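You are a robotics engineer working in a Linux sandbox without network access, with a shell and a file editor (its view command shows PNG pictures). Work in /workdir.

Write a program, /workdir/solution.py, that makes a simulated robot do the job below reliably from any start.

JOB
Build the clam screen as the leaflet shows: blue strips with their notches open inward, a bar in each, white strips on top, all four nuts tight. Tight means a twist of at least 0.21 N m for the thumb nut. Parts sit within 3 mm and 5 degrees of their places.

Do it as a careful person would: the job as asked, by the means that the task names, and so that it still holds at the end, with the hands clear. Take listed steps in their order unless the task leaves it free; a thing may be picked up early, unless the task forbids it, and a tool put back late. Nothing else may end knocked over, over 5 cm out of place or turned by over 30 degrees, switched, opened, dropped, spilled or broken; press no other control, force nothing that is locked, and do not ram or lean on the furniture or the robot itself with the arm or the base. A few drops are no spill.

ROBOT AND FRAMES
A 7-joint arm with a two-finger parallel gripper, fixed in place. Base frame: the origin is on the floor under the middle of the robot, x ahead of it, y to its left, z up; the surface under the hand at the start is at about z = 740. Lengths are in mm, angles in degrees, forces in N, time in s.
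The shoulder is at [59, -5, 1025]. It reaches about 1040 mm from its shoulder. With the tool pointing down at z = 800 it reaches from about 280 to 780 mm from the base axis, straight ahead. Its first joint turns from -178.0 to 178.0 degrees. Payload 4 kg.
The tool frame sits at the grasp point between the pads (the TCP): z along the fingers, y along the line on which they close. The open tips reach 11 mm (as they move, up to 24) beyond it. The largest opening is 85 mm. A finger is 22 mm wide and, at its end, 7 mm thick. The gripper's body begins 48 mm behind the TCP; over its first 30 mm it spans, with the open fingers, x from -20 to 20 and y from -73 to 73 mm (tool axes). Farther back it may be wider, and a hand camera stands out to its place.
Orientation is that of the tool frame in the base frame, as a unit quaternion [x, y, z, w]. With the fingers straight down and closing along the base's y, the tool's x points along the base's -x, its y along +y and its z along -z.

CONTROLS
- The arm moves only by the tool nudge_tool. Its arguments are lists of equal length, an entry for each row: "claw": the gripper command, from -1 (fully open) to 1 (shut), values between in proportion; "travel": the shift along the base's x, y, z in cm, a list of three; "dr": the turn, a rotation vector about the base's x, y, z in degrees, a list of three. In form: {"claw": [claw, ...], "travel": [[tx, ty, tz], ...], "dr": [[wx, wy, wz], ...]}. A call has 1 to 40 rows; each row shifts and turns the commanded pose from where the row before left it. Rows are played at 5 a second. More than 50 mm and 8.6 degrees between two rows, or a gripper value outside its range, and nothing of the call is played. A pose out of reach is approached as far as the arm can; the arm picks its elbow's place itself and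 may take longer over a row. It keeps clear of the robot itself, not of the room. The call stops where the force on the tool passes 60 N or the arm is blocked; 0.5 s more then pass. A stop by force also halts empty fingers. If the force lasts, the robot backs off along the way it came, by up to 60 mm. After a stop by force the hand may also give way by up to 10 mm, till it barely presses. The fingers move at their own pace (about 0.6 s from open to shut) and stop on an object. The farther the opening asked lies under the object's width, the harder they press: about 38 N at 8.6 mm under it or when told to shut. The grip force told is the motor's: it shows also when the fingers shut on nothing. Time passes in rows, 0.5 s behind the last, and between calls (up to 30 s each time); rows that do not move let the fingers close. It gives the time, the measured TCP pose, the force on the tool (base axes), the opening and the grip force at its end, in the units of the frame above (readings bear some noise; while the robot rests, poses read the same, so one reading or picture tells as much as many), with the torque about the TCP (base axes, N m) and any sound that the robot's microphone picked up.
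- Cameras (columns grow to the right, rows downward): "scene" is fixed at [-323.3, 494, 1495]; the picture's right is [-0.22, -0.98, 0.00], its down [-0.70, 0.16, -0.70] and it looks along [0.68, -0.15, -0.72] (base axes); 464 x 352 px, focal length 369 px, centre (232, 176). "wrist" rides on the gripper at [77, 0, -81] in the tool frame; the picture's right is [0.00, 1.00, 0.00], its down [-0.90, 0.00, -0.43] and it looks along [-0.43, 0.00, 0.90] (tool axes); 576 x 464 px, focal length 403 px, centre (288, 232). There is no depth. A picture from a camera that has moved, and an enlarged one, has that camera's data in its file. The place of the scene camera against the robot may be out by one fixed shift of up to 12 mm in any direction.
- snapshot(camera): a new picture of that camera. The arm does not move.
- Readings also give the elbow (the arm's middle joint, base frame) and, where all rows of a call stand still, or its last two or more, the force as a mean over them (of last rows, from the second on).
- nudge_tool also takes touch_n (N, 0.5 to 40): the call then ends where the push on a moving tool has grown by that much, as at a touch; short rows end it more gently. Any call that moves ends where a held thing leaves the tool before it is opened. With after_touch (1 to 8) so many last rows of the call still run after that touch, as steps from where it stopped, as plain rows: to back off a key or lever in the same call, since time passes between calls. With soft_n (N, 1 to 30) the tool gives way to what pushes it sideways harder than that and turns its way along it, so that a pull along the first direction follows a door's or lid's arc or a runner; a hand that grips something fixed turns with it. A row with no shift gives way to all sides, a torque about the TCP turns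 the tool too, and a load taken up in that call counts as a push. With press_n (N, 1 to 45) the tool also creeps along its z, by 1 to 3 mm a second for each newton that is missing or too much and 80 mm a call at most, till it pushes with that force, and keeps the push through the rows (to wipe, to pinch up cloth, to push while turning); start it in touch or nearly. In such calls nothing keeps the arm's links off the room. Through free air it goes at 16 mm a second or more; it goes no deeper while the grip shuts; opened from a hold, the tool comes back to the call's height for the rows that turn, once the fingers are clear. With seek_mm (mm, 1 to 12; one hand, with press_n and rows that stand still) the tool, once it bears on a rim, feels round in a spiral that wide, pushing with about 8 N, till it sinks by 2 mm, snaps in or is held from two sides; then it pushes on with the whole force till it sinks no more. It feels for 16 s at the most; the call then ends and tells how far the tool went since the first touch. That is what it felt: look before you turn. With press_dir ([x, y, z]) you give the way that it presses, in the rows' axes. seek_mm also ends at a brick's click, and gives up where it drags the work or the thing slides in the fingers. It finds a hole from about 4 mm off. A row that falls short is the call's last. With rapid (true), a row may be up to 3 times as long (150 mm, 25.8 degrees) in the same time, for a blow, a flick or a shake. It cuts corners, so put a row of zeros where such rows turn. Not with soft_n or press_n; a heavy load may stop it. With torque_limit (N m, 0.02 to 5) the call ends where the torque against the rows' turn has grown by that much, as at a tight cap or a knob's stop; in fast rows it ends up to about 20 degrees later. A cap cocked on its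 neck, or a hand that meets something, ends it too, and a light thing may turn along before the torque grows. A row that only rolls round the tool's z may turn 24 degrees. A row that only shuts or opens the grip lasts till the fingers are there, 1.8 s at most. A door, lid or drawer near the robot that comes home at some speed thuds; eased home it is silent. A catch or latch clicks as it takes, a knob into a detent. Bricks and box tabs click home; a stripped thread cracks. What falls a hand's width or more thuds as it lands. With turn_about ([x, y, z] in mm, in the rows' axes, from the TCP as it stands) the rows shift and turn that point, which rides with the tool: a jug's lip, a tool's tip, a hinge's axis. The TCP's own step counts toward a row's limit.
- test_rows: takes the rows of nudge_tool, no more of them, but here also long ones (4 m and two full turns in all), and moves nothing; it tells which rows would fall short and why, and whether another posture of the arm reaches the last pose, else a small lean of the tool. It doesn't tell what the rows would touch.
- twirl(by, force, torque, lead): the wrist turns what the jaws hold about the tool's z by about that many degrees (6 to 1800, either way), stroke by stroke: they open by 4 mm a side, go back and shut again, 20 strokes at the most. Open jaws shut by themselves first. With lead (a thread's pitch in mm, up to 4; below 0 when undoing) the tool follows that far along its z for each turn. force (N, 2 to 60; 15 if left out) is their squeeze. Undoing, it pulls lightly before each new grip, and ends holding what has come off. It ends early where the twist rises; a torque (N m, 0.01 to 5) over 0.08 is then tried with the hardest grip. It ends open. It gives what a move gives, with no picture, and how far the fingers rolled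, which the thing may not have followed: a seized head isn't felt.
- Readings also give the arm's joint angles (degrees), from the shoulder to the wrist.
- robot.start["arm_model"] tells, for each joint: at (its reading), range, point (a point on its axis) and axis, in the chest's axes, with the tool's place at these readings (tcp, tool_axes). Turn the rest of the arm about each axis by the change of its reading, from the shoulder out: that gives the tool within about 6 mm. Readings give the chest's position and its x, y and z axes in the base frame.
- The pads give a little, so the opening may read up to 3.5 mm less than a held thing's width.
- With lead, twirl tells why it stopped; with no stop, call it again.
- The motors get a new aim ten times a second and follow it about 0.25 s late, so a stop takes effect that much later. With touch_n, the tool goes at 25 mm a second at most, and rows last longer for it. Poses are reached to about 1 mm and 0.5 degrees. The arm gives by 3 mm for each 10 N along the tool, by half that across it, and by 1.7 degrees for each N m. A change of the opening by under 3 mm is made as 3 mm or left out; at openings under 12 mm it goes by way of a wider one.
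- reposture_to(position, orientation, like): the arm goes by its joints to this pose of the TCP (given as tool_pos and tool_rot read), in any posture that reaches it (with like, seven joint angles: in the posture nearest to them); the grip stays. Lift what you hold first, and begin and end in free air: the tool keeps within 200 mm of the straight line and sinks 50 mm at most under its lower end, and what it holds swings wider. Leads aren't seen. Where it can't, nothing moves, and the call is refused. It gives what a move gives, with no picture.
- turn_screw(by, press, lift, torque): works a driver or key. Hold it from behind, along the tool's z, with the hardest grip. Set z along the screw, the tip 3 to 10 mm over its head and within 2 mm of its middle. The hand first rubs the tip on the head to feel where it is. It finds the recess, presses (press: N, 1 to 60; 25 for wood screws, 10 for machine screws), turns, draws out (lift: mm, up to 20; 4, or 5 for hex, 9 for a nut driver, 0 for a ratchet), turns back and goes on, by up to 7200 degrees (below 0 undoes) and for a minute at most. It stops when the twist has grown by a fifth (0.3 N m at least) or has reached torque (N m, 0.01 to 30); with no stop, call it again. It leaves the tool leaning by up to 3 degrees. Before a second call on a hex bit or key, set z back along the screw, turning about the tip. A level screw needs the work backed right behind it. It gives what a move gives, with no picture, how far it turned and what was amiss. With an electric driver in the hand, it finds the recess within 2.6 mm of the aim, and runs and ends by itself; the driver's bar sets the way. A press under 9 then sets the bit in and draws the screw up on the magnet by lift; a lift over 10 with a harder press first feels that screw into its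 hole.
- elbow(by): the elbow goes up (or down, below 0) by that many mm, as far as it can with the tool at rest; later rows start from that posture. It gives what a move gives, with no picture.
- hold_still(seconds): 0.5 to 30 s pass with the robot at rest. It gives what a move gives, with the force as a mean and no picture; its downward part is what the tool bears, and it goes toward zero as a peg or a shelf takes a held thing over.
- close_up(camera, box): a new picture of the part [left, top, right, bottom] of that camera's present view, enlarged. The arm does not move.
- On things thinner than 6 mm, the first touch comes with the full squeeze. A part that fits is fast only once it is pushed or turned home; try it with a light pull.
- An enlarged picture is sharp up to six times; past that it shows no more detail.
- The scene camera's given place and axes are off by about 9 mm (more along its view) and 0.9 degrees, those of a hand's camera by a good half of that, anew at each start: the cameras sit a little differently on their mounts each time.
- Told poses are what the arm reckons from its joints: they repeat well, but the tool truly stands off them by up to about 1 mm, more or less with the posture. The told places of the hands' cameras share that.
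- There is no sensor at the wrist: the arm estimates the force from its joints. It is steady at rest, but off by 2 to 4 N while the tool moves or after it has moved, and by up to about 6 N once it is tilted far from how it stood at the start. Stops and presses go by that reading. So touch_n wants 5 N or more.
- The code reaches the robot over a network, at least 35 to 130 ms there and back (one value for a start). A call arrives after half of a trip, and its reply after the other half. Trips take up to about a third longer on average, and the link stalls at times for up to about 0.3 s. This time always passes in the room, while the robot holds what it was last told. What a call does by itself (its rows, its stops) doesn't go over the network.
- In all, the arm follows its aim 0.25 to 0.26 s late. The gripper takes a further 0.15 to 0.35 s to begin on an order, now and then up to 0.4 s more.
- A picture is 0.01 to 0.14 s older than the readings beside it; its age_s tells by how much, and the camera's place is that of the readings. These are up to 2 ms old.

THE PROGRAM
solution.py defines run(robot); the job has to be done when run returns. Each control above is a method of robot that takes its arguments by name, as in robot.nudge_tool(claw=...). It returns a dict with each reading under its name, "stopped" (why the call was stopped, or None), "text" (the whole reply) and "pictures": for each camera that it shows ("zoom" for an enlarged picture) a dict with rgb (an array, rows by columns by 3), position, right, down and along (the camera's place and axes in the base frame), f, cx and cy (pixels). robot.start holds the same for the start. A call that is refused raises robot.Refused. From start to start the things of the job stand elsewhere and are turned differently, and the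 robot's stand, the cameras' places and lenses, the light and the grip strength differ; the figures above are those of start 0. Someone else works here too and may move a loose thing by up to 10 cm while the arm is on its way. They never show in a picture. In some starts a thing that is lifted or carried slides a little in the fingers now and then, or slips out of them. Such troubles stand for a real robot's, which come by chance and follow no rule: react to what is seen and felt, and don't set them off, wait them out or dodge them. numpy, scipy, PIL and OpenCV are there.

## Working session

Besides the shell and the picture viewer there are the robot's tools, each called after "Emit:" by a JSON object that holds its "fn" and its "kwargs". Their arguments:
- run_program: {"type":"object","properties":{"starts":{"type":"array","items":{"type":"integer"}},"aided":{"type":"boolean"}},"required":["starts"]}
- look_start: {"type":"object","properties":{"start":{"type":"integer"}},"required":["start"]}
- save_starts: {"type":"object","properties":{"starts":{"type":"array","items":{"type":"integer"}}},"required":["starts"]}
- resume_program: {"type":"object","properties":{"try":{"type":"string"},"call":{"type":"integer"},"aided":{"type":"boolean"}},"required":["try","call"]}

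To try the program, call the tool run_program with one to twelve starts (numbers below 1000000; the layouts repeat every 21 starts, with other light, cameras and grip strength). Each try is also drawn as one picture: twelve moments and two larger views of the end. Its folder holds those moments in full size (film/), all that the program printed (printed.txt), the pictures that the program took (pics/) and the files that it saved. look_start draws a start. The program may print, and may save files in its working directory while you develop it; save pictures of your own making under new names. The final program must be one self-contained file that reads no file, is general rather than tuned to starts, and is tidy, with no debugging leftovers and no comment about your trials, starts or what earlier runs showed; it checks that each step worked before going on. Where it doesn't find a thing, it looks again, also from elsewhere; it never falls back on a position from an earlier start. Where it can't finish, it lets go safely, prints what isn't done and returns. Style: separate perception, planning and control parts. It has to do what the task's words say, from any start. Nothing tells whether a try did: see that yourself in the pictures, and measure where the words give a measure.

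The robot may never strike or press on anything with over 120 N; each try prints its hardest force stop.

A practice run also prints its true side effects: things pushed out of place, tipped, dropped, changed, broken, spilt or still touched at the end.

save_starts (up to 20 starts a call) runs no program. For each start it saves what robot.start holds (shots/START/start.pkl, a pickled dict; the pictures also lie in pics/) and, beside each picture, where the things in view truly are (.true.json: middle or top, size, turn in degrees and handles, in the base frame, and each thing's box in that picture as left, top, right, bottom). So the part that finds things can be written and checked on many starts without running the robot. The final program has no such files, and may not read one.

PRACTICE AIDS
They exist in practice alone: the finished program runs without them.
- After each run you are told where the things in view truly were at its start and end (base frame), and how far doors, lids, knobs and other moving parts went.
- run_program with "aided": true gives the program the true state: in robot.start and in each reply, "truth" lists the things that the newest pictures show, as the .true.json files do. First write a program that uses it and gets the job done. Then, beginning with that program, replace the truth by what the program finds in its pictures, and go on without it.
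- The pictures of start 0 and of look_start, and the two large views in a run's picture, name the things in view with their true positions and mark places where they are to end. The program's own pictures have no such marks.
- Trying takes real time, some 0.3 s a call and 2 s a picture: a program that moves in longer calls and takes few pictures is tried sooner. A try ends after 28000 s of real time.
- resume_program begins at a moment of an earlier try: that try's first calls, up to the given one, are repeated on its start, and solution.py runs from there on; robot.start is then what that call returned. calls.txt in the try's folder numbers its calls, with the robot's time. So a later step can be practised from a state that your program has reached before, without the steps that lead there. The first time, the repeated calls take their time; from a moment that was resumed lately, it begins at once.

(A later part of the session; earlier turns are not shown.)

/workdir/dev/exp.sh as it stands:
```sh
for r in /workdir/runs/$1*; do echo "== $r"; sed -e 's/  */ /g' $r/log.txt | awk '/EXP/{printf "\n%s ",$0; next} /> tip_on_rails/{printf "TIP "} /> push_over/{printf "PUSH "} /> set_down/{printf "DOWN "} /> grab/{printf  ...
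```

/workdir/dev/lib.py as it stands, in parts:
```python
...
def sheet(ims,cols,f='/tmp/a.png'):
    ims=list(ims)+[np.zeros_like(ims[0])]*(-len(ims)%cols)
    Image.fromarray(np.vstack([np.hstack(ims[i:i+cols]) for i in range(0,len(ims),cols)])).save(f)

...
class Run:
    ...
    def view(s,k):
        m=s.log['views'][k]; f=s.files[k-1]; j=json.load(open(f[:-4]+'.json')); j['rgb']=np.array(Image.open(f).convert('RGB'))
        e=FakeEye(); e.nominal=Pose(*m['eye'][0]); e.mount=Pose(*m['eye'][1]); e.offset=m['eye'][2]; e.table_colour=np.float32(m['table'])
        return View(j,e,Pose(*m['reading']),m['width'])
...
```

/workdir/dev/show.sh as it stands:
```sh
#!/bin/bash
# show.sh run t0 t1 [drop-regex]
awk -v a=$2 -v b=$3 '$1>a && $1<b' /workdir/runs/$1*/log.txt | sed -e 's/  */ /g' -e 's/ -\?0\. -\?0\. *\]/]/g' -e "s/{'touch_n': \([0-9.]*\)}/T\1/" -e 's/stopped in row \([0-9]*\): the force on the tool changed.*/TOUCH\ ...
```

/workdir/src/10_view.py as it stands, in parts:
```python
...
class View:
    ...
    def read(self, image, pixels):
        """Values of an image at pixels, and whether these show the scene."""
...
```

Emit:
{"fn": "run_program", "kwargs": {"starts": [136,138,126,128,131,133,139,140], "aided": true}}

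```text
start 136: the program ran to its end; ended at 792 s after 475 calls; force stops 0; side effects: none; picture: runs/051_start136/film.png
truly, at the start (base frame, mm): screen frame middle [389.0, 370.0, 769.0], turned -47.0 degrees; steel bar middle [83.0, 682.0, 750.0], turned -23.0 degrees; steel bar middle [109.0, 668.0, 750.0], turned -23.0 degrees; steel bar middle [137.0, 657.0, 750.0], turned -23.0 degrees; steel bar middle [166.0, 648.0, 750.0], turned -23.0 degrees; steel bar middle [194.0, 637.0, 750.0], turned -23.0 degrees; steel bar middle [220.0, 622.0, 750.0], turned -23.0 degrees; steel bar middle [247.0, 608.0, 750.0], turned -23.0 degrees; steel bar middle [275.0, 597.0, 750.0], turned -23.0 degrees; notched strip middle [499.0, 195.0, 748.0], turned 47.0 degrees; clamp strip middle [572.0, 97.0, 745.0], turned 38.0 degrees; notched strip middle [509.0, 133.0, 748.0], turned 47.0 degrees; clamp strip middle [725.0, 31.0, 745.0], turned 57.0 degrees; thumb nut middle [212.0, 329.0, 748.0], turned -146.0 degrees; thumb nut middle [151.0, 440.0, 748.0], turned 177.0 degrees; thumb nut middle [349.0, 206.0, 748.0], turned 77.0 degrees
truly, at the end (base frame, mm): screen frame middle [388.0, 372.0, 769.0], turned -46.0 degrees; steel bar middle [83.0, 682.0, 750.0], turned -23.0 degrees; steel bar middle [109.0, 668.0, 750.0], turned -23.0 degrees; steel bar middle [137.0, 657.0, 750.0], turned -23.0 degrees; steel bar middle [166.0, 648.0, 750.0], turned -23.0 degrees; steel bar middle [194.0, 637.0, 750.0], turned -23.0 degrees; steel bar middle [220.0, 622.0, 750.0], turned -23.0 degrees; steel bar middle [247.0, 608.0, 750.0], turned -23.0 degrees; steel bar middle [275.0, 597.0, 750.0], turned -23.0 degrees; notched strip middle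 [450.0, 430.0, 768.0], turned -46.0 degrees; clamp strip middle [326.0, 314.0, 780.0], turned 134.0 degrees; notched strip middle [326.0, 313.0, 768.0], turned 134.0 degrees; clamp strip middle [449.0, 431.0, 780.0], turned -46.0 degrees; thumb nut middle [227.0, 417.0, 800.0], turned -131.0 degrees; thumb nut middle [350.0, 534.0, 800.0], turned 135.0 degrees; thumb nut middle [425.0, 210.0, 800.0], turned 97.0 degrees
troubles: 4

start 138: the program ran to its end; ended at 758 s after 469 calls; force stops 0; side effects: none; picture: runs/051_start138/film.png
truly, at the start (base frame, mm): screen frame middle [426.0, 282.0, 769.0], turned -40.0 degrees; steel bar middle [147.0, 625.0, 750.0], turned -77.0 degrees; steel bar middle [151.0, 595.0, 750.0], turned -77.0 degrees; steel bar middle [159.0, 566.0, 750.0], turned -77.0 degrees; steel bar middle [169.0, 538.0, 750.0], turned -77.0 degrees; steel bar middle [177.0, 509.0, 750.0], turned -77.0 degrees; steel bar middle [181.0, 479.0, 750.0], turned -77.0 degrees; steel bar middle [186.0, 449.0, 750.0], turned -77.0 degrees; steel bar middle [194.0, 421.0, 750.0], turned -77.0 degrees; notched strip middle [657.0, 171.0, 748.0], turned 46.0 degrees; clamp strip middle [684.0, 73.0, 745.0], turned -126.0 degrees; notched strip middle [778.0, -79.0, 748.0], turned 51.0 degrees; clamp strip middle [713.0, 9.0, 745.0], turned 46.0 degrees; thumb nut middle [183.0, 274.0, 748.0], turned 11.0 degrees; thumb nut middle [515.0, 39.0, 748.0], turned 166.0 degrees; thumb nut middle [263.0, 202.0, 748.0], turned 149.0 degrees
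truly, at the end (base frame, mm): screen frame middle [422.0, 284.0, 769.0], turned -40.0 degrees; steel bar middle [147.0, 625.0, 750.0], turned -77.0 degrees; steel bar middle [151.0, 595.0, 750.0], turned -77.0 degrees; steel bar middle [159.0, 566.0, 750.0], turned -77.0 degrees; steel bar middle [169.0, 538.0, 750.0], turned -77.0 degrees; steel bar middle [177.0, 509.0, 750.0], turned -77.0 degrees; steel bar middle [181.0, 479.0, 750.0], turned -77.0 degrees; steel bar middle [186.0, 449.0, 750.0], turned -77.0 degrees; steel bar middle [194.0, 421.0, 750.0], turned -77.0 degrees; notched strip middle [368.0, 218.0, 768.0], turned 140.0 degrees; clamp strip middle [368.0, 219.0, 780.0], turned 140.0 degrees; notched strip middle [477.0, 350.0, 768.0], turned -40.0 degrees; clamp strip middle [477.0, 350.0, 780.0], turned 140.0 degrees; thumb nut middle [587.0, 259.0, 800.0], turned -93.0 degrees; thumb nut middle [258.0, 310.0, 800.0], turned -158.0 degrees; thumb nut middle [366.0, 441.0, 800.0], turned -49.0 degrees
troubles: 4

start 126: the program ran to its end; ended at 951 s after 577 calls; force stops 0; side effects: none; picture: runs/051_start126/film.png
truly, at the start (base frame, mm): screen frame middle [434.0, 371.0, 769.0], turned -48.0 degrees; steel bar middle [112.0, 705.0, 750.0], turned -34.0 degrees; steel bar middle [135.0, 685.0, 750.0], turned -34.0 degrees; steel bar middle [161.0, 669.0, 750.0], turned -34.0 degrees; steel bar middle [187.0, 656.0, 750.0], turned -34.0 degrees; steel bar middle [213.0, 639.0, 750.0], turned -34.0 degrees; steel bar middle [236.0, 620.0, 750.0], turned -34.0 degrees; steel bar middle [259.0, 601.0, 750.0], turned -34.0 degrees; steel bar middle [285.0, 585.0, 750.0], turned -34.0 degrees; notched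 strip middle [618.0, 240.0, 748.0], turned 43.0 degrees; clamp strip middle [831.0, 216.0, 745.0], turned -130.0 degrees; notched strip middle [660.0, 154.0, 748.0], turned 51.0 degrees; clamp strip middle [760.0, -23.0, 745.0], turned 24.0 degrees; thumb nut middle [297.0, 253.0, 748.0], turned -73.0 degrees; thumb nut middle [352.0, 211.0, 748.0], turned 87.0 degrees; thumb nut middle [147.0, 496.0, 748.0], turned -32.0 degrees
truly, at the end (base frame, mm): screen frame middle [433.0, 372.0, 769.0], turned -48.0 degrees; steel bar middle [112.0, 705.0, 750.0], turned -34.0 degrees; steel bar middle [135.0, 685.0, 750.0], turned -34.0 degrees; steel bar middle [161.0, 669.0, 750.0], turned -34.0 degrees; steel bar middle [187.0, 656.0, 750.0], turned -34.0 degrees; steel bar middle [213.0, 639.0, 750.0], turned -34.0 degrees; steel bar middle [236.0, 620.0, 750.0], turned -34.0 degrees; steel bar middle [259.0, 601.0, 750.0], turned -34.0 degrees; steel bar middle [285.0, 585.0, 750.0], turned -34.0 degrees; notched strip middle [370.0, 315.0, 768.0], turned 132.0 degrees; clamp strip middle [496.0, 429.0, 780.0], turned 132.0 degrees; notched strip middle [497.0, 429.0, 768.0], turned -48.0 degrees; clamp strip middle [369.0, 316.0, 780.0], turned -48.0 degrees; thumb nut middle [592.0, 322.0, 800.0], turned -83.0 degrees; thumb nut middle [274.0, 422.0, 800.0], turned 168.0 degrees; thumb nut middle [465.0, 209.0, 800.0], turned 97.0 degrees
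troubles: 4

start 128: the program ran to its end; ended at 2391 s after 1714 calls; force stops 0; side effects: none; picture: runs/051_start128/film.png
truly, at the start (base frame, mm): screen frame middle [381.0, 407.0, 769.0], turned -44.0 degrees; steel bar middle [-9.0, 639.0, 750.0], turned -17.0 degrees; steel bar middle [19.0, 627.0, 750.0], turned -17.0 degrees; steel bar middle [48.0, 619.0, 750.0], turned -17.0 degrees; steel bar middle [78.0, 614.0, 750.0], turned -17.0 degrees; steel bar middle [107.0, 606.0, 750.0], turned -17.0 degrees; steel bar middle [134.0, 594.0, 750.0], turned -17.0 degrees; steel bar middle [162.0, 583.0, 750.0], turned -17.0 degrees; steel bar middle [192.0, 575.0, 750.0], turned -17.0 degrees; notched strip middle [507.0, 210.0, 748.0], turned 50.0 degrees; clamp strip middle [653.0, 164.0, 745.0], turned 54.0 degrees; notched strip middle [572.0, 187.0, 748.0], turned 45.0 degrees; clamp strip middle [757.0, 94.0, 745.0], turned -120.0 degrees; thumb nut middle [279.0, 183.0, 748.0], turned 91.0 degrees; thumb nut middle [234.0, 262.0, 748.0], turned 56.0 degrees; thumb nut middle [345.0, 235.0, 748.0], turned 115.0 degrees
truly, at the end (base frame, mm): screen frame middle [387.0, 405.0, 769.0], turned -46.0 degrees; steel bar middle [-9.0, 639.0, 750.0], turned -17.0 degrees; steel bar middle [19.0, 627.0, 750.0], turned -17.0 degrees; steel bar middle [48.0, 619.0, 750.0], turned -17.0 degrees; steel bar middle [78.0, 614.0, 750.0], turned -17.0 degrees; steel bar middle [107.0, 606.0, 750.0], turned -17.0 degrees; steel bar middle [134.0, 594.0, 750.0], turned -17.0 degrees; steel bar middle [162.0, 583.0, 750.0], turned -17.0 degrees; steel bar middle [192.0, 575.0, 750.0], turned -17.0 degrees; notched strip middle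 [326.0, 345.0, 768.0], turned 134.0 degrees; clamp strip middle [326.0, 345.0, 780.0], turned 134.0 degrees; notched strip middle [448.0, 465.0, 768.0], turned -46.0 degrees; clamp strip middle [446.0, 464.0, 780.0], turned 134.0 degrees; thumb nut middle [547.0, 362.0, 800.0], turned -161.0 degrees; thumb nut middle [426.0, 243.0, 800.0], turned 97.0 degrees; thumb nut middle [226.0, 448.0, 800.0], turned 70.0 degrees
Not finished: a nut part lies askew. Still to fit: nut.
troubles: 20

start 131: the program ran to its end; ended at 693 s after 441 calls; force stops 0; side effects: none; picture: runs/051_start131/film.png
truly, at the start (base frame, mm): screen frame middle [421.0, 483.0, 769.0], turned -35.0 degrees; steel bar middle [37.0, 735.0, 750.0], turned -16.0 degrees; steel bar middle [65.0, 724.0, 750.0], turned -16.0 degrees; steel bar middle [94.0, 717.0, 750.0], turned -16.0 degrees; steel bar middle [124.0, 712.0, 750.0], turned -16.0 degrees; steel bar middle [153.0, 704.0, 750.0], turned -16.0 degrees; steel bar middle [181.0, 693.0, 750.0], turned -16.0 degrees; steel bar middle [209.0, 682.0, 750.0], turned -16.0 degrees; steel bar middle [238.0, 676.0, 750.0], turned -16.0 degrees; notched strip middle [527.0, 264.0, 748.0], turned 46.0 degrees; clamp strip middle [594.0, 177.0, 745.0], turned 44.0 degrees; notched strip middle [541.0, 204.0, 748.0], turned 43.0 degrees; clamp strip middle [660.0, 57.0, 745.0], turned -116.0 degrees; thumb nut middle [351.0, 260.0, 748.0], turned 152.0 degrees; thumb nut middle [251.0, 303.0, 748.0], turned 0.0 degrees; thumb nut middle [340.0, 334.0, 748.0], turned -124.0 degrees
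truly, at the end (base frame, mm): screen frame middle [422.0, 483.0, 769.0], turned -35.0 degrees; steel bar middle [37.0, 735.0, 750.0], turned -16.0 degrees; steel bar middle [65.0, 724.0, 750.0], turned -16.0 degrees; steel bar middle [94.0, 717.0, 750.0], turned -16.0 degrees; steel bar middle [124.0, 712.0, 750.0], turned -16.0 degrees; steel bar middle [153.0, 704.0, 750.0], turned -16.0 degrees; steel bar middle [181.0, 693.0, 750.0], turned -16.0 degrees; steel bar middle [209.0, 682.0, 750.0], turned -16.0 degrees; steel bar middle [238.0, 676.0, 750.0], turned -16.0 degrees; notched strip middle [471.0, 553.0, 768.0], turned -35.0 degrees; clamp strip middle [372.0, 414.0, 780.0], turned -35.0 degrees; notched strip middle [373.0, 413.0, 768.0], turned 145.0 degrees; clamp strip middle [470.0, 553.0, 780.0], turned -35.0 degrees; thumb nut middle [490.0, 331.0, 800.0], turned -19.0 degrees; thumb nut middle [256.0, 496.0, 800.0], turned -128.0 degrees; thumb nut middle [587.0, 471.0, 800.0], turned 167.0 degrees
troubles: 5

start 133: the program ran to its end; ended at 2088 s after 1397 calls; force stops 0; side effects: screen nut1 on the floor; picture: runs/051_start133/film.png
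truly, at the start (base frame, mm): screen frame middle [450.0, 149.0, 769.0], turned -87.0 degrees; steel bar middle [521.0, 592.0, 750.0], turned -83.0 degrees; steel bar middle [522.0, 562.0, 750.0], turned -83.0 degrees; steel bar middle [527.0, 532.0, 750.0], turned -83.0 degrees; steel bar middle [534.0, 503.0, 750.0], turned -83.0 degrees; steel bar middle [538.0, 473.0, 750.0], turned -83.0 degrees; steel bar middle [538.0, 443.0, 750.0], turned -83.0 degrees; steel bar middle [539.0, 413.0, 750.0], turned -83.0 degrees; steel bar middle [545.0, 383.0, 750.0], turned -83.0 degrees; notched strip middle [455.0, -75.0, 748.0], turned 1.0 degrees; clamp strip middle [428.0, -175.0, 745.0], turned 1.0 degrees; notched strip middle [452.0, -124.0, 748.0], turned 0.0 degrees; clamp strip middle [559.0, -356.0, 745.0], turned 20.0 degrees; thumb nut middle [390.0, 403.0, 748.0], turned 152.0 degrees; thumb nut middle [264.0, -97.0, 748.0], turned -2.0 degrees; thumb nut middle [336.0, 389.0, 748.0], turned -99.0 degrees
truly, at the end (base frame, mm): screen frame middle [447.0, 149.0, 769.0], turned -87.0 degrees; steel bar middle [521.0, 592.0, 750.0], turned -83.0 degrees; steel bar middle [522.0, 562.0, 750.0], turned -83.0 degrees; steel bar middle [527.0, 532.0, 750.0], turned -83.0 degrees; steel bar middle [534.0, 503.0, 750.0], turned -83.0 degrees; steel bar middle [538.0, 473.0, 750.0], turned -83.0 degrees; steel bar middle [538.0, 443.0, 750.0], turned -83.0 degrees; steel bar middle [539.0, 413.0, 750.0], turned -83.0 degrees; steel bar middle [545.0, 383.0, 750.0], turned -83.0 degrees; notched strip middle [361.0, 144.0, 768.0], turned 93.0 degrees; clamp strip middle [362.0, 144.0, 780.0], turned 93.0 degrees; notched strip middle [532.0, 154.0, 768.0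], turned -87.0 degrees; clamp strip middle [531.0, 154.0, 780.0], turned 93.0 degrees; thumb nut middle [353.0, 287.0, 800.0], turned 126.0 degrees; thumb nut middle [540.0, 12.0, 800.0], turned 139.0 degrees; thumb nut middle [370.0, 2.0, 800.0], turned 136.0 degrees
Not finished: a nut part lies askew. Still to fit: nut.
troubles: 16

start 139: the program ran to its end; ended at 937 s after 566 calls; force stops 0; side effects: none; picture: runs/051_start139/film.png
truly, at the start (base frame, mm): screen frame middle [523.0, 55.0, 769.0], turned -90.0 degrees; steel bar middle [522.0, 502.0, 750.0], turned -79.0 degrees; steel bar middle [525.0, 472.0, 750.0], turned -79.0 degrees; steel bar middle [532.0, 443.0, 750.0], turned -79.0 degrees; steel bar middle [541.0, 414.0, 750.0], turned -79.0 degrees; steel bar middle [547.0, 385.0, 750.0], turned -79.0 degrees; steel bar middle [550.0, 355.0, 750.0], turned -79.0 degrees; steel bar middle [553.0, 325.0, 750.0], turned -79.0 degrees; steel bar middle [561.0, 296.0, 750.0], turned -79.0 degrees; notched strip middle [419.0, -175.0, 748.0], turned 12.0 degrees; clamp strip middle [434.0, -297.0, 745.0], turned 1.0 degrees; notched strip middle [472.0, -380.0, 748.0], turned -168.0 degrees; clamp strip middle [533.0, -473.0, 745.0], turned -177.0 degrees; thumb nut middle [325.0, 192.0, 748.0], turned -56.0 degrees; thumb nut middle [389.0, 183.0, 748.0], turned 68.0 degrees; thumb nut middle [305.0, 368.0, 748.0], turned -50.0 degrees
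truly, at the end (base frame, mm): screen frame middle [523.0, 56.0, 769.0], turned -90.0 degrees; steel bar middle [522.0, 502.0, 750.0], turned -79.0 degrees; steel bar middle [525.0, 472.0, 750.0], turned -79.0 degrees; steel bar middle [532.0, 443.0, 750.0], turned -79.0 degrees; steel bar middle [541.0, 414.0, 750.0], turned -79.0 degrees; steel bar middle [547.0, 385.0, 750.0], turned -79.0 degrees; steel bar middle [550.0, 355.0, 750.0], turned -79.0 degrees; steel bar middle [553.0, 325.0, 750.0], turned -79.0 degrees; steel bar middle [561.0, 296.0, 750.0], turned -79.0 degrees; notched strip middle [437.0, 55.0, 768.0], turned 90.0 degrees; clamp strip middle [438.0, 55.0, 780.0], turned 90.0 degrees; notched strip middle [608.0, 55.0, 768.0], turned -90.0 degrees; clamp strip middle [607.0, 56.0, 780.0], turned 90.0 degrees; thumb nut middle [607.0, -87.0, 800.0], turned 68.0 degrees; thumb nut middle [438.0, 199.0, 800.0], turned 68.0 degrees; thumb nut middle [608.0, 199.0, 800.0], turned -38.0 degrees
troubles: 7

start 140: the program ran to its end; ended at 647 s after 391 calls; force stops 0; side effects: none; picture: runs/051_start140/film.png
truly, at the start (base frame, mm): screen frame middle [298.0, 434.0, 769.0], turned -45.0 degrees; steel bar middle [6.0, 731.0, 750.0], turned -36.0 degrees; steel bar middle [29.0, 711.0, 750.0], turned -36.0 degrees; steel bar middle [54.0, 694.0, 750.0], turned -36.0 degrees; steel bar middle [80.0, 679.0, 750.0], turned -36.0 degrees; steel bar middle [105.0, 662.0, 750.0], turned -36.0 degrees; steel bar middle [127.0, 642.0, 750.0], turned -36.0 degrees; steel bar middle [150.0, 622.0, 750.0], turned -36.0 degrees; steel bar middle [175.0, 606.0, 750.0], turned -36.0 degrees; notched strip middle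 [475.0, 256.0, 748.0], turned 51.0 degrees; clamp strip middle [587.0, 186.0, 745.0], turned 42.0 degrees; notched strip middle [515.0, 183.0, 748.0], turned 45.0 degrees; clamp strip middle [763.0, 142.0, 745.0], turned -113.0 degrees; thumb nut middle [-7.0, 570.0, 748.0], turned 137.0 degrees; thumb nut middle [86.0, 441.0, 748.0], turned -61.0 degrees; thumb nut middle [219.0, 312.0, 748.0], turned -162.0 degrees
truly, at the end (base frame, mm): screen frame middle [297.0, 435.0, 769.0], turned -44.0 degrees; steel bar middle [80.0, 679.0, 750.0], turned -36.0 degrees; steel bar middle [105.0, 662.0, 750.0], turned -36.0 degrees; steel bar middle [127.0, 642.0, 750.0], turned -36.0 degrees; steel bar middle [150.0, 622.0, 750.0], turned -36.0 degrees; steel bar middle [175.0, 606.0, 750.0], turned -36.0 degrees; notched strip middle [357.0, 495.0, 768.0], turned -45.0 degrees; clamp strip middle [238.0, 374.0, 780.0], turned 136.0 degrees; notched strip middle [238.0, 373.0, 768.0], turned 136.0 degrees; clamp strip middle [357.0, 495.0, 780.0], turned 136.0 degrees; thumb nut middle [136.0, 474.0, 800.0], turned 123.0 degrees; thumb nut middle [255.0, 596.0, 800.0], turned 144.0 degrees; thumb nut middle [459.0, 395.0, 800.0], turned -176.0 degrees; thumb nut middle [340.0, 274.0, 800.0], turned -23.0 degrees; bar rack middle [91.0, 669.0, 746.0], turned -36.0 degrees
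troubles: 4
```

```bash
cd /workdir && bash dev/exp.sh 051 | cut -c1-330
```

```text
== /workdir/runs/051_start126
wall1 SEAT wall1 SEAT SEAT SEAT 
 321.6 c182 EXP drop nut 6 [ 321.6 c182 !! TROUBLE fit pic45 test drop] NUT GRAB DOWN NUT GRAB DOWN SEAT 
 472.1 c276 EXP drop nut 4 [ 472.1 c276 !! TROUBLE fit pic64 test drop] NUT GRAB DOWN NUT GRAB DOWN SEAT 
 618.8 c365 EXP drop nut 9 [ 618.8 c365 !! TROUBLE fit pic83 test drop] NUT GRAB DOWN NUT GRAB DOWN NUT GRAB DOWN NUT GRAB DOWN NUT GRAB DOWN SEAT 
 863.5 c519 EXP drop nut 5 [ 863.5 c519 !! TROUBLE fit pic114 test drop] NUT GRAB DOWN SEAT 
== /workdir/runs/051_start128
wall1 wall1 SEAT wall1 SEAT SEAT SEAT 
 325.3 c179 EXP drop nut 6 [ 325.3 c179 !! TROUBLE fit pic46 test drop] SEAT 
 392.1 c223 EXP drop nut 9 [ 392.1 c223 !! TROUBLE fit pic55 test drop] SEAT [ 511.8 c323 !! TROUBLE find pic86 a nut part lies askew] [ 625.4 c402 !! TROUBLE find pic111 a nut part lies askew] [ 727.1 c477 !! TROUBLE find pic136 a nut part lies askew] [ 842.4 c556 !! TROUBLE find pic161 a nut part lies askew] [ 959.8 c635 !! TR
 1054.9 c686 EXP drop nut 3 [ 1054.9 c686 !! TROUBLE fit pic198 test drop] NUT GRAB DOWN SEAT [ 1241.0 c808 !! TROUBLE find pic233 a nut part lies askew] [ 1338.1 c883 !! TROUBLE find pic258 a nut part lies askew] [ 1440.8 c959 !! TROUBLE find pic283 a nut part lies askew] [ 1544.2 c1035 !! TROUBLE find pic308 a nut part lies as
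== /workdir/runs/051_start131
wall1 wall1 SEAT wall1 [ 166.7 c98 !! TROUBLE line_up pic25 the part slipped out of the fingers] wall1 wall1 SEAT SEAT SEAT 
 394.6 c220 EXP drop nut 3 [ 394.6 c220 !! TROUBLE fit pic51 test drop] SEAT 
 449.0 c264 EXP drop nut 4 [ 449.0 c264 !! TROUBLE fit pic62 test drop] NUT GRAB DOWN NUT GRAB DOWN SEAT 
 589.5 c356 EXP drop nut 7 [ 589.5 c356 !! TROUBLE fit pic81 test drop] SEAT 
 651.7 c405 EXP drop nut 9 [ 651.7 c405 !! TROUBLE fit pic92 test drop] SEAT 
== /workdir/runs/051_start133
wall1 SEAT wall1 [ 171.0 c95 !! TROUBLE part pic28 no blue strip where it should be] wall1 SEAT SEAT SEAT 
 339.4 c199 EXP drop nut 6 [ 339.4 c199 !! TROUBLE fit pic53 test drop] NUT GRAB DOWN NUT GRAB DOWN SEAT 
 490.7 c287 EXP drop nut 7 [ 490.7 c287 !! TROUBLE fit pic72 test drop] SEAT 
 557.4 c335 EXP drop nut 8 [ 557.4 c335 !! TROUBLE fit pic83 test drop] NUT GRAB DOWN SEAT 
 690.3 c410 EXP drop nut 3 [ 690.3 c410 !! TROUBLE fit pic98 test drop] [ 790.0 c490 !! TROUBLE find pic123 a nut part lies askew] [ 966.7 c615 !! TROUBLE find pic163 a nut part lies askew] [ 1113.7 c722 !! TROUBLE find pic197 a nut part lies askew] [ 1227.8 c802 !! TROUBLE find pic222 a nut part lies askew] [ 1342.1 c882 !! TRO
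== /workdir/runs/051_start136
wall1 SEAT wall1 SEAT SEAT SEAT 
 401.9 c211 EXP drop nut 3 [ 401.9 c211 !! TROUBLE fit pic52 test drop] NUT GRAB DOWN NUT GRAB DOWN SEAT 
 547.3 c303 EXP drop nut 6 [ 547.3 c303 !! TROUBLE fit pic71 test drop] SEAT 
 607.8 c349 EXP drop nut 9 [ 607.8 c349 !! TROUBLE fit pic82 test drop] NUT GRAB DOWN NUT GRAB DOWN SEAT 
 750.4 c439 EXP drop nut 5 [ 750.4 c439 !! TROUBLE fit pic101 test drop] SEAT 
== /workdir/runs/051_start138
wall1 SEAT wall1 SEAT SEAT SEAT 
 317.0 c182 EXP drop nut 3 [ 317.0 c182 !! TROUBLE fit pic45 test drop] SEAT 
 381.5 c231 EXP drop nut 6 [ 381.5 c231 !! TROUBLE fit pic56 test drop] NUT GRAB DOWN NUT GRAB DOWN SEAT 
 516.6 c319 EXP drop nut 4 [ 516.6 c319 !! TROUBLE fit pic75 test drop] SEAT 
 582.0 c367 EXP drop nut 7 [ 582.0 c367 !! TROUBLE fit pic86 test drop] NUT GRAB DOWN NUT GRAB DOWN NUT GRAB DOWN SEAT 
== /workdir/runs/051_start139
wall1 SEAT wall-1 SEAT SEAT SEAT 
 311.2 c175 EXP drop nut 3 [ 311.2 c175 !! TROUBLE fit pic46 test drop] NUT GRAB DOWN SEAT 
 414.8 c243 EXP drop nut 7 [ 414.8 c243 !! TROUBLE fit pic61 test drop] NUT GRAB DOWN NUT GRAB DOWN SEAT 
 551.2 c329 EXP drop nut 8 [ 551.2 c329 !! TROUBLE fit pic80 test drop] [ 592.6 c359 !! TROUBLE gauge_held pic89 the nut part sits askew in the fingers] DOWN SEAT [ 710.5 c443 !! TROUBLE close_on pic112 missed the nut part] 
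 733.0 c462 EXP drop nut 3 [ 733.0 c462 !! TROUBLE fit pic117 test drop] NUT GRAB [ 763.5 c482 !! TROUBLE grab pic122 the part slipped out of the fingers] NUT GRAB DOWN NUT GRAB DOWN SEAT 
== /workdir/runs/051_start140
wall1 SEAT wall1 SEAT SEAT SEAT 
 309.7 c175 EXP drop nut 3 [ 309.7 c175 !! TROUBLE fit pic44 test drop] SEAT 
 366.2 c220 EXP drop nut 4 [ 366.2 c220 !! TROUBLE fit pic55 test drop] SEAT 
 429.9 c265 EXP drop nut 5 [ 429.9 c265 !! TROUBLE fit pic66 test drop] NUT GRAB DOWN NUT GRAB DOWN SEAT 
 585.7 c353 EXP drop nut 3 [ 585.7 c353 !! TROUBLE fit pic85 test drop] SEAT 
```

View /workdir/runs/051_start128/film.png

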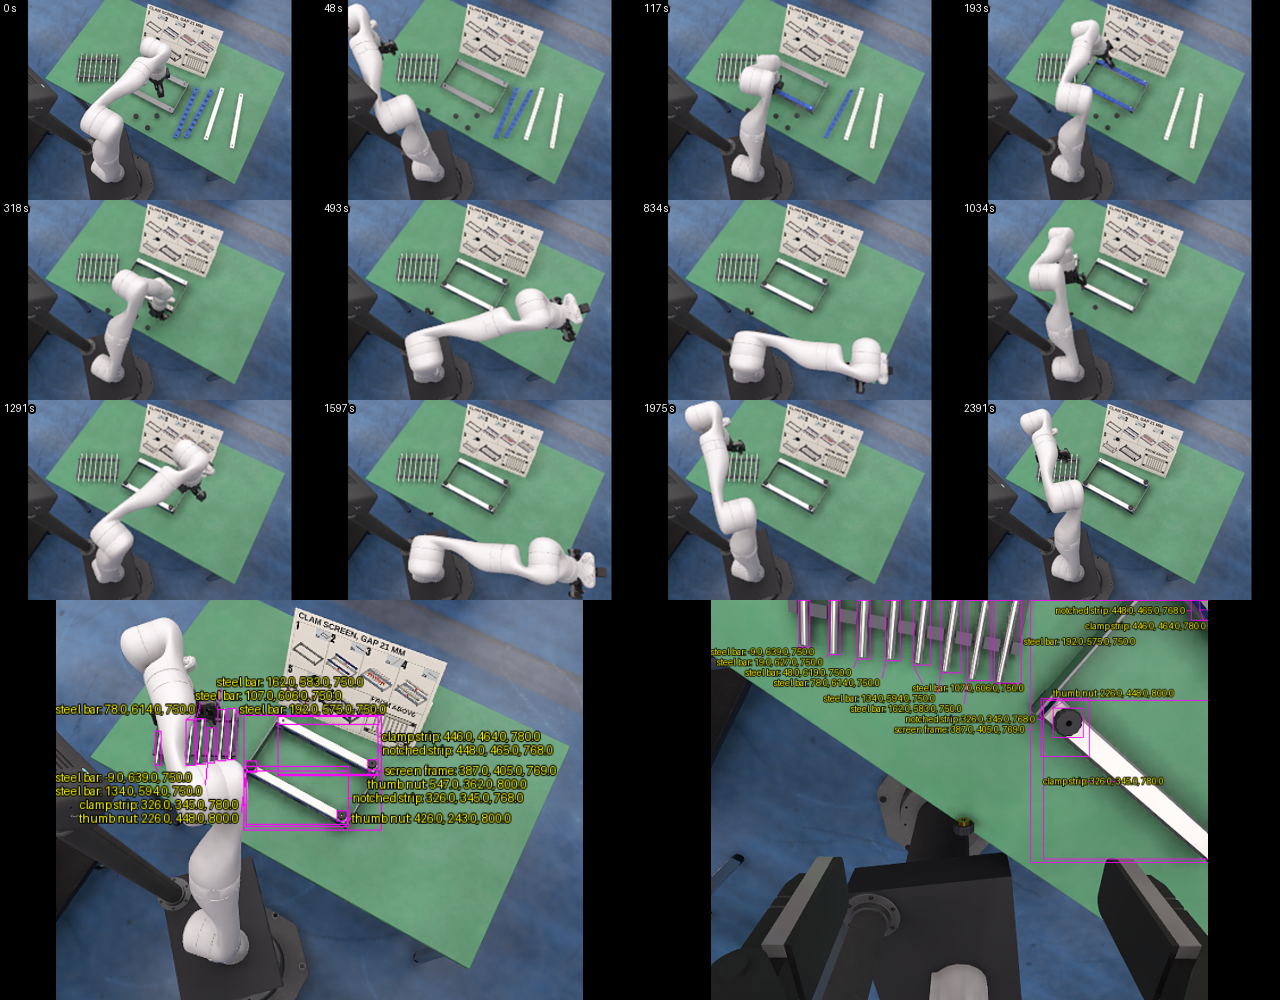

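```bash
cd /workdir && bash dev/show.sh 051_start128 325 1056 'nudge|survey|spot_frame|= frame|find_frame|underside|recover|grip|= grasp' | cut -c1-150 | awk '/stranger_in.*None/{n++; next} {if(n){print "  (" n " None)"; n=0}; print}' | head -120
```

```text
 325.3 . nudge 1 [262.8, 364.4, 844.9] F [-0.4, 1.6, -2.1] w 0.0 
 325.3 EXP drop nut 6
 325.3 !! TROUBLE fit pic46 test drop
 328.6 . nudge 9 [348.2, 365.5, 1081.4] F [-1.4, 1.8, -1.2] w 85.2 
 328.6 = frame pic47 [382.14 408.45 740. 136.04]
 328.6 > retrieve 
 330.8 . nudge 6 [266.5, 365.9, 1127.1] F [0.0, 3.1, -0.1] w 85.2 
 333.2 . nudge 7 [342.5, 372.5, 1081.7] F [-2.6, 1.3, -1.0] w 85.2 
 333.2 = frame pic49 [382.23 408.22 740. 136.07]
 333.2 > fetch nut[143. 85. 51.5 0.]w0 
 337.0 . nudge 11 [43.1, 348.3, 974.5] F [0.0, 3.4, -0.5] w 85.2 
 342.5 . nudge 21 [255.5, 278.9, 979.0] F [-0.2, 0.8, 0.7] w 85.2 
 345.0 . repos 0 {'position': [255.24932302687174, 278.62614504339393, 978.9498131694858], 'like': [54.459317037719146, 12.322079908719356, 0.0, 105.8
 345.0 > close_on pick[ 1.98 0. 26.35][-0. -7. 0.] o44 
 348.2 . nudge 8 [236.0, 263.6, 792.6] F [-2.1, 2.8, -1.0] w 44.3 
 348.2 = part pic52 [234.98 261.96 740. 60.]
 350.0 . nudge 5 T8.0 [235.9, 263.8, 766.7] F [-0.1, 2.1, -1.1] w 44.3 
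 352.0 . nudge 1 [235.9, 264.1, 766.7] F [-0.1, 1.8, -1.7] w 27.9 
 353.6 . nudge 5 [236.1, 263.8, 790.6] F [-0.3, 1.9, -1.6] w 27.9 
 353.6 > line_up 
 356.2 . nudge 9 [210.9, 409.4, 836.8] F [-0.1, 1.5, -1.1] w 27.9 
 356.2 = part pic53 [210.9 406.69 810. 76.05 0.13 -0.12]
 356.2 grip [ 2.85 0.22 26.7 ] [-0. -7. -0.]
 356.2 = frame pic53 [382.22 408.17 740. 136.07]
 356.2 > seat_nut 
 356.2 > hover 61.50 
 358.2 . nudge 6 [221.0, 448.7, 828.1] F [-1.0, 2.1, -0.5] w 27.9 
 359.8 . nudge 5 [221.2, 449.3, 827.9] F [-0.9, 1.4, -0.1] w 27.9 
 361.4 . nudge 5 [221.2, 449.5, 828.4] F [-0.7, 2.0, -0.3] w 27.9 
 363.1 . nudge 5 [220.9, 449.1, 828.3] F [-0.4, 1.9, -0.4] w 27.9 
 364.7 . nudge 5 [220.9, 448.4, 828.2] F [-1.9, 2.8, -0.6] w 27.9 
 364.7 = underside pic53 61.49
 366.8 . nudge 7 T8.0 [220.1, 448.3, 817.8] F [-2.2, -0.1, 6.2] w 27.9 
 366.8 = underside pic53 51.10
 366.8 = underside pic53 51.10
 368.4 . nudge 1 [220.1, 448.3, 817.8] F [-1.1, 3.5, -0.4] w 44.0 
 368.4 > fetch nut[-143. -85. 51.5 0.]w0 
 371.9 . nudge 13 [320.8, 149.3, 956.1] F [0.3, 1.4, -1.1] w 84.9 
 375.2 . repos 0 {'position': [320.9454916476501, 149.2946185042749, 956.1183906887534], 'like': [16.404403726503272, 10.514004999615578, 0.0, 115.147
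 375.2 > close_on pick[ 1.98 0. 26.35][-0. -7. 0.] o44 
 382.7 . nudge 31 [280.9, 184.5, 792.4] F [-1.4, 2.6, 0.1] w 45.0 
 382.7 = part pic55 [279.75 182.87 740. 30.]
 384.6 . nudge 5 T8.0 [281.6, 184.2, 766.7] F [-1.4, 2.8, 0.7] w 45.0 
 386.4 . nudge 1 [281.6, 184.3, 767.0] F [-1.3, 3.0, 0.6] w 26.7 
 388.1 . nudge 5 [281.8, 184.5, 790.8] F [-2.4, 1.5, -1.9] w 26.7 
 390.7 . nudge 10 [517.3, 342.3, 836.4] F [-1.5, 3.2, -0.7] w 40.9 
 392.1 . nudge 1 [517.5, 342.4, 836.0] F [-1.6, 2.7, -1.1] w 0.0 
 392.1 EXP drop nut 9
 392.1 !! TROUBLE fit pic55 test drop
 393.4 . nudge 1 [517.5, 342.4, 836.0] F [-1.7, 2.9, -1.1] w 12.1 
 396.4 . nudge 11 [350.3, 363.5, 1081.0] F [-0.7, 1.4, -0.6] w 85.2 
 396.4 = frame pic56 [381.93 408.2 740. 136.07]
 396.4 > retrieve 
 398.6 . nudge 6 [474.9, 306.4, 1121.9] F [-2.2, 3.7, -1.2] w 85.2 
 402.0 . nudge 12 [377.2, 309.8, 950.5] F [-1.3, 1.4, 1.1] w 85.2 
 405.5 . nudge 13 [550.4, 240.7, 903.3] F [-0.1, 1.3, -1.3] w 85.2 
 407.5 . nudge 5 [515.8, 330.6, 919.7] F [-1.5, 1.3, -0.5] w 85.2 
 407.5 = nut_lie [57, 58, 59, 60] [484.93 317.42 753.35] [485.01 317.09 747.59] tilt 0 0
 407.5 = locate pic60 nut[485.01 317.09 739.09 0.]w0
 407.5 = lying_flat pic60 nut[484.72 317.52 740. 0.]w0
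 413.4 . nudge 9 [340.2, 373.7, 1081.7] F [-0.2, 2.8, 0.0] w 85.2 
 413.4 = frame pic61 [381.89 408.32 740. 136.12]
 413.4 > fetch nut[-143. -85. 51.5 0.]w0 
 415.9 . nudge 7 [447.6, 280.1, 973.8] F [-2.2, 3.4, -0.7] w 85.2 
 415.9 > close_on pick[ 0. 0. 27.57][-0.] o44 
 420.1 . nudge 14 [484.7, 318.3, 793.4] F [-1.9, 2.9, -0.2] w 44.3 
 420.1 = part pic63 [484.03 317.47 740. -30.]
 422.0 . nudge 5 T8.0 [484.2, 317.3, 766.9] F [-2.0, 0.9, 1.0] w 44.3 
 423.8 . nudge 1 [484.4, 317.3, 767.2] F [-2.0, 0.7, 1.1] w 26.4 
 425.4 . nudge 5 [484.1, 317.7, 791.4] F [-0.6, 2.8, -1.9] w 26.4 
 425.4 > line_up 
 429.4 . nudge 16 [515.5, 341.8, 836.4] F [-0.5, 2.4, 0.4] w 26.4 
 429.4 = part pic64 [516.01 341.32 809.76 45.93 0.01 -0.23]
 429.4 grip [ 0.15 0.21 26.9 ] [ 0.]
 429.4 = frame pic64 [381.81 407.43 740. 136.04]
 429.4 > seat_nut 
 429.4 > hover 61.50 
 431.1 . nudge 5 [544.0, 369.4, 828.2] F [-2.3, 1.6, 0.5] w 26.4 
 431.1 = underside pic64 61.30
 433.1 . nudge 7 T8.0 [543.9, 369.6, 818.3] F [-3.9, 1.3, 4.2] w 26.4 
 433.1 = underside pic64 51.40
 433.1 = underside pic64 51.40
 434.4 . nudge 1 [543.9, 369.4, 815.8] F [-1.8, 1.0, 0.1] w 44.3 
 434.4 > fetch nut[-143. 85. 51.5 0.]w0 
 434.4 > survey 5 
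 440.7 . nudge 21 [50.1, 555.1, 1290.2] F [0.4, 2.5, -2.7] w 85.2 
 440.7 REFUSED reposture_to it found no way there; nothing moved
 443.5 . nudge 9 [312.7, 494.2, 1289.7] F [-1.8, 3.9, -1.5] w 85.2 
 446.2 . nudge 9 [514.6, 318.2, 1290.9] F [-1.3, 4.5, -1.4] w 85.2 
 449.0 . nudge 9 [610.3, 67.8, 1290.5] F [-1.1, 2.9, -1.6] w 85.2 
 451.7 . nudge 9 [577.9, -198.6, 1290.1] F [-2.1, 2.7, -1.1] w 85.2 
 454.4 . nudge 9 [424.4, -418.7, 1290.4] F [-1.8, 3.3, -3.1] w 85.2 
 456.5 . nudge 6 [378.5, -317.6, 1200.2] F [-0.4, 2.4, -0.4] w 85.2 
 459.2 . nudge 9 [501.8, -86.2, 1199.7] F [-1.4, 1.1, -2.3] w 85.2 
 461.9 . nudge 9 [474.2, 175.4, 1199.9] F [-1.4, 2.6, -1.0] w 85.2 
 464.6 . nudge 9 [304.7, 377.3, 1199.7] F [-0.6, 0.2, -1.0] w 85.2 
 467.3 . nudge 9 [52.9, 449.8, 1199.5] F [0.4, 2.5, -1.9] w 85.2 
 467.3 REFUSED reposture_to it found no way there; nothing moved
 467.3 > survey 14 
 485.2 . nudge 6 [136.6, 540.8, 1290.7] F [-2.2, 2.0, -1.0] w 85.2 
 485.2 REFUSED reposture_to it found no way there; nothing moved
 488.1 . nudge 9 [381.3, 441.5, 1289.5] F [-3.3, 2.1, -1.9] w 85.2 
 490.8 . nudge 9 [550.9, 239.0, 1290.1] F [-1.4, 2.1, -1.5] w 85.2 
 493.4 . nudge 9 [605.4, -19.1, 1289.9] F [-1.2, 2.4, -1.4] w 85.2 
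 496.2 . nudge 9 [532.7, -273.1, 1290.2] F [-1.4, 2.4, -2.5] w 85.2 
 498.9 . nudge 9 [349.7, -462.4, 1290.3] F [-0.2, 3.2, -2.8] w 85.2 
 501.0 . nudge 6 [319.1, -356.6, 1200.1] F [-0.7, 1.1, -1.6] w 85.2 
 503.7 . nudge 9 [474.6, -151.0, 1199.8] F [-2.0, 2.0, -0.2] w 85.2 
 506.4 . nudge 9 [487.4, 106.0, 1199.5] F [-0.3, 2.4, -1.5] w 85.2 
 509.1 . nudge 9 [355.5, 327.5, 1200.0] F [0.2, 0.9, -1.7] w 85.2 
 511.8 . nudge 9 [121.6, 436.2, 1199.7] F [-0.2, 1.5, -0.5] w 85.2 
 511.8 REFUSED reposture_to it found no way there; nothing moved
 511.8 !! TROUBLE find pic86 a nut part lies askew
 530.0 . nudge 10 [348.2, 366.4, 1011.0] F [-1.5, 2.5, -1.4] w 85.2 
 530.0 = frame pic87 [382.81 408.13 740. 136.11]
 530.0 > retrieve 
 532.8 . nudge 9 [95.9, 384.0, 1070.9] F [0.6, 0.6, -0.7] w 85.2 
 535.6 . repos 0 {'position': [96.03481432101081, 383.9136391207701, 1070.9114484321085], 'like': [85.07530636982979, 14.118839959931798, 0.0, 85.6776
 538.8 . nudge 10 [341.4, 372.3, 1081.6] F [-2.7, 3.0, -3.3] w 85.2 
 538.8 = frame pic89 [382.49 408.23 740. 136.12]
```

```bash
cd /workdir && sed 's/  */ /g' runs/051_start128/log.txt | awk '$1<1056' | grep -E "nuts |look_for nut|stranger_in.*nut\[|locate|TROUBLE|EXP" | cut -c1-170 | head -50; cat > /tmp/q.py <<'E'
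exec(open('/workdir/dev/lib.py').read())
r=Run('051_start128')
sheet([r.view(k).rgb.astype(np.uint8) for k in (48,50,88,86)],2)
E
python3 /tmp/q.py
```

```text
 69.7 c54 nuts [array([346.18, 234.88, 740. ]), array([280.43, 183.63, 740. ]), array([234.93, 262.38, 740. ]), array([ 94.49, 336.87, 740. ])]
 307.4 c168 > look_for nut[345.74 234.24 740. 0. 0. 0. ]w0 
 325.3 c179 EXP drop nut 6
 325.3 c179 !! TROUBLE fit pic46 test drop
 333.2 c188 > look_for nut[ 94.49 336.87 740. 0. 0. 0. ]w0 
 337.0 c191 > look_for nut[234.93 262.38 740. 0. 0. 0. ]w0 
 368.4 c211 > look_for nut[280.22 182.75 740. 0. 0. 0. ]w0 
 392.1 c223 EXP drop nut 9
 392.1 c223 !! TROUBLE fit pic55 test drop
 398.6 c230 = stranger_in pic57 nut[485.06 317.13 740. 0. 0. 0. ]w0
 407.5 c239 = stranger_in pic60 nut[487.06 316.38 740. 0. 0. 0. ]w0
 407.5 c239 = stranger_in pic60 nut[506.31 312.63 776. 0. 0. 0. ]w0
 407.5 c239 = stranger_in pic60 nut[482.56 316.13 740. 0. 0. 0. ]w0
 407.5 c239 = locate pic60 nut[485.01 317.09 739.09 0. 0. 0. ]w0
 413.4 c242 > look_for nut[484.72 317.52 740. 0. 0. 0. ]w0 
 467.3 c290 = stranger_in pic75 nut[ 92.65 339.73 740. 0. 0. 0. ]w0
 467.3 c290 = stranger_in pic75 nut[190.72 539.29 740. 0. 0. 0. ]w0
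 467.3 c290 = stranger_in pic75 nut[190.66 538.48 740. 0. 0. 0. ]w0
 467.3 c290 = stranger_in pic75 nut[ 89.04 341.99 758. 0. 0. 0. ]w0
 511.8 c323 = stranger_in pic86 nut[ 94.06 344.25 758. 0. 0. 0. ]w0
 511.8 c323 = stranger_in pic86 nut[218.54 572.16 776. 0. 0. 0. ]w0
 511.8 c323 = stranger_in pic86 nut[ 93.2 344.17 758. 0. 0. 0. ]w0
 511.8 c323 !! TROUBLE find pic86 a nut part lies askew
 579.3 c369 = stranger_in pic100 nut[ 49.44 562.55 758. 0. 0. 0. ]w0
 579.3 c369 = stranger_in pic100 nut[202.19 551.66 776. 0. 0. 0. ]w0
 579.3 c369 = stranger_in pic100 nut[436.68 224.26 776. 0. 0. 0. ]w0
 579.3 c369 = stranger_in pic100 nut[200.38 568.62 740. 0. 0. 0. ]w0
 579.3 c369 = stranger_in pic100 nut[ 89.69 343.79 758. 0. 0. 0. ]w0
 625.4 c402 = stranger_in pic111 nut[ 92.39 344.58 758. 0. 0. 0. ]w0
 625.4 c402 = stranger_in pic111 nut[ 49.98 681.46 740. 0. 0. 0. ]w0
 625.4 c402 = stranger_in pic111 nut[430.42 251.46 740. 0. 0. 0. ]w0
 625.4 c402 = stranger_in pic111 nut[190.34 538.13 740. 0. 0. 0. ]w0
 625.4 c402 = stranger_in pic111 nut[ 93.15 344.35 758. 0. 0. 0. ]w0
 625.4 c402 !! TROUBLE find pic111 a nut part lies askew
 681.1 c444 = stranger_in pic125 nut[ 81.61 670.98 740. 0. 0. 0. ]w0
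 681.1 c444 = stranger_in pic125 nut[191.39 540.48 740. 0. 0. 0. ]w0
 681.1 c444 = stranger_in pic125 nut[202.24 555.18 758. 0. 0. 0. ]w0
 681.1 c444 = stranger_in pic125 nut[201.79 450.12 776. 0. 0. 0. ]w0
 727.1 c477 = stranger_in pic136 nut[ 93.24 344.52 758. 0. 0. 0. ]w0
 727.1 c477 = stranger_in pic136 nut[435.94 223.16 776. 0. 0. 0. ]w0
 727.1 c477 = stranger_in pic136 nut[215.38 562.11 776. 0. 0. 0. ]w0
 727.1 c477 !! TROUBLE find pic136 a nut part lies askew
 796.9 c523 = stranger_in pic150 nut[106.03 546.99 740. 0. 0. 0. ]w0
 796.9 c523 = stranger_in pic150 nut[190.88 539.95 740. 0. 0. 0. ]w0
 796.9 c523 = stranger_in pic150 nut[436.1 224.49 776. 0. 0. 0. ]w0
 796.9 c523 = stranger_in pic150 nut[190.26 538.5 740. 0. 0. 0. ]w0
 842.4 c556 = stranger_in pic161 nut[ 93.42 344.61 758. 0. 0. 0. ]w0
 842.4 c556 = stranger_in pic161 nut[190.34 539.9 740. 0. 0. 0. ]w0
 842.4 c556 = stranger_in pic161 nut[ 93.43 344.28 758. 0. 0. 0. ]w0
 842.4 c556 !! TROUBLE find pic161 a nut part lies askew
```

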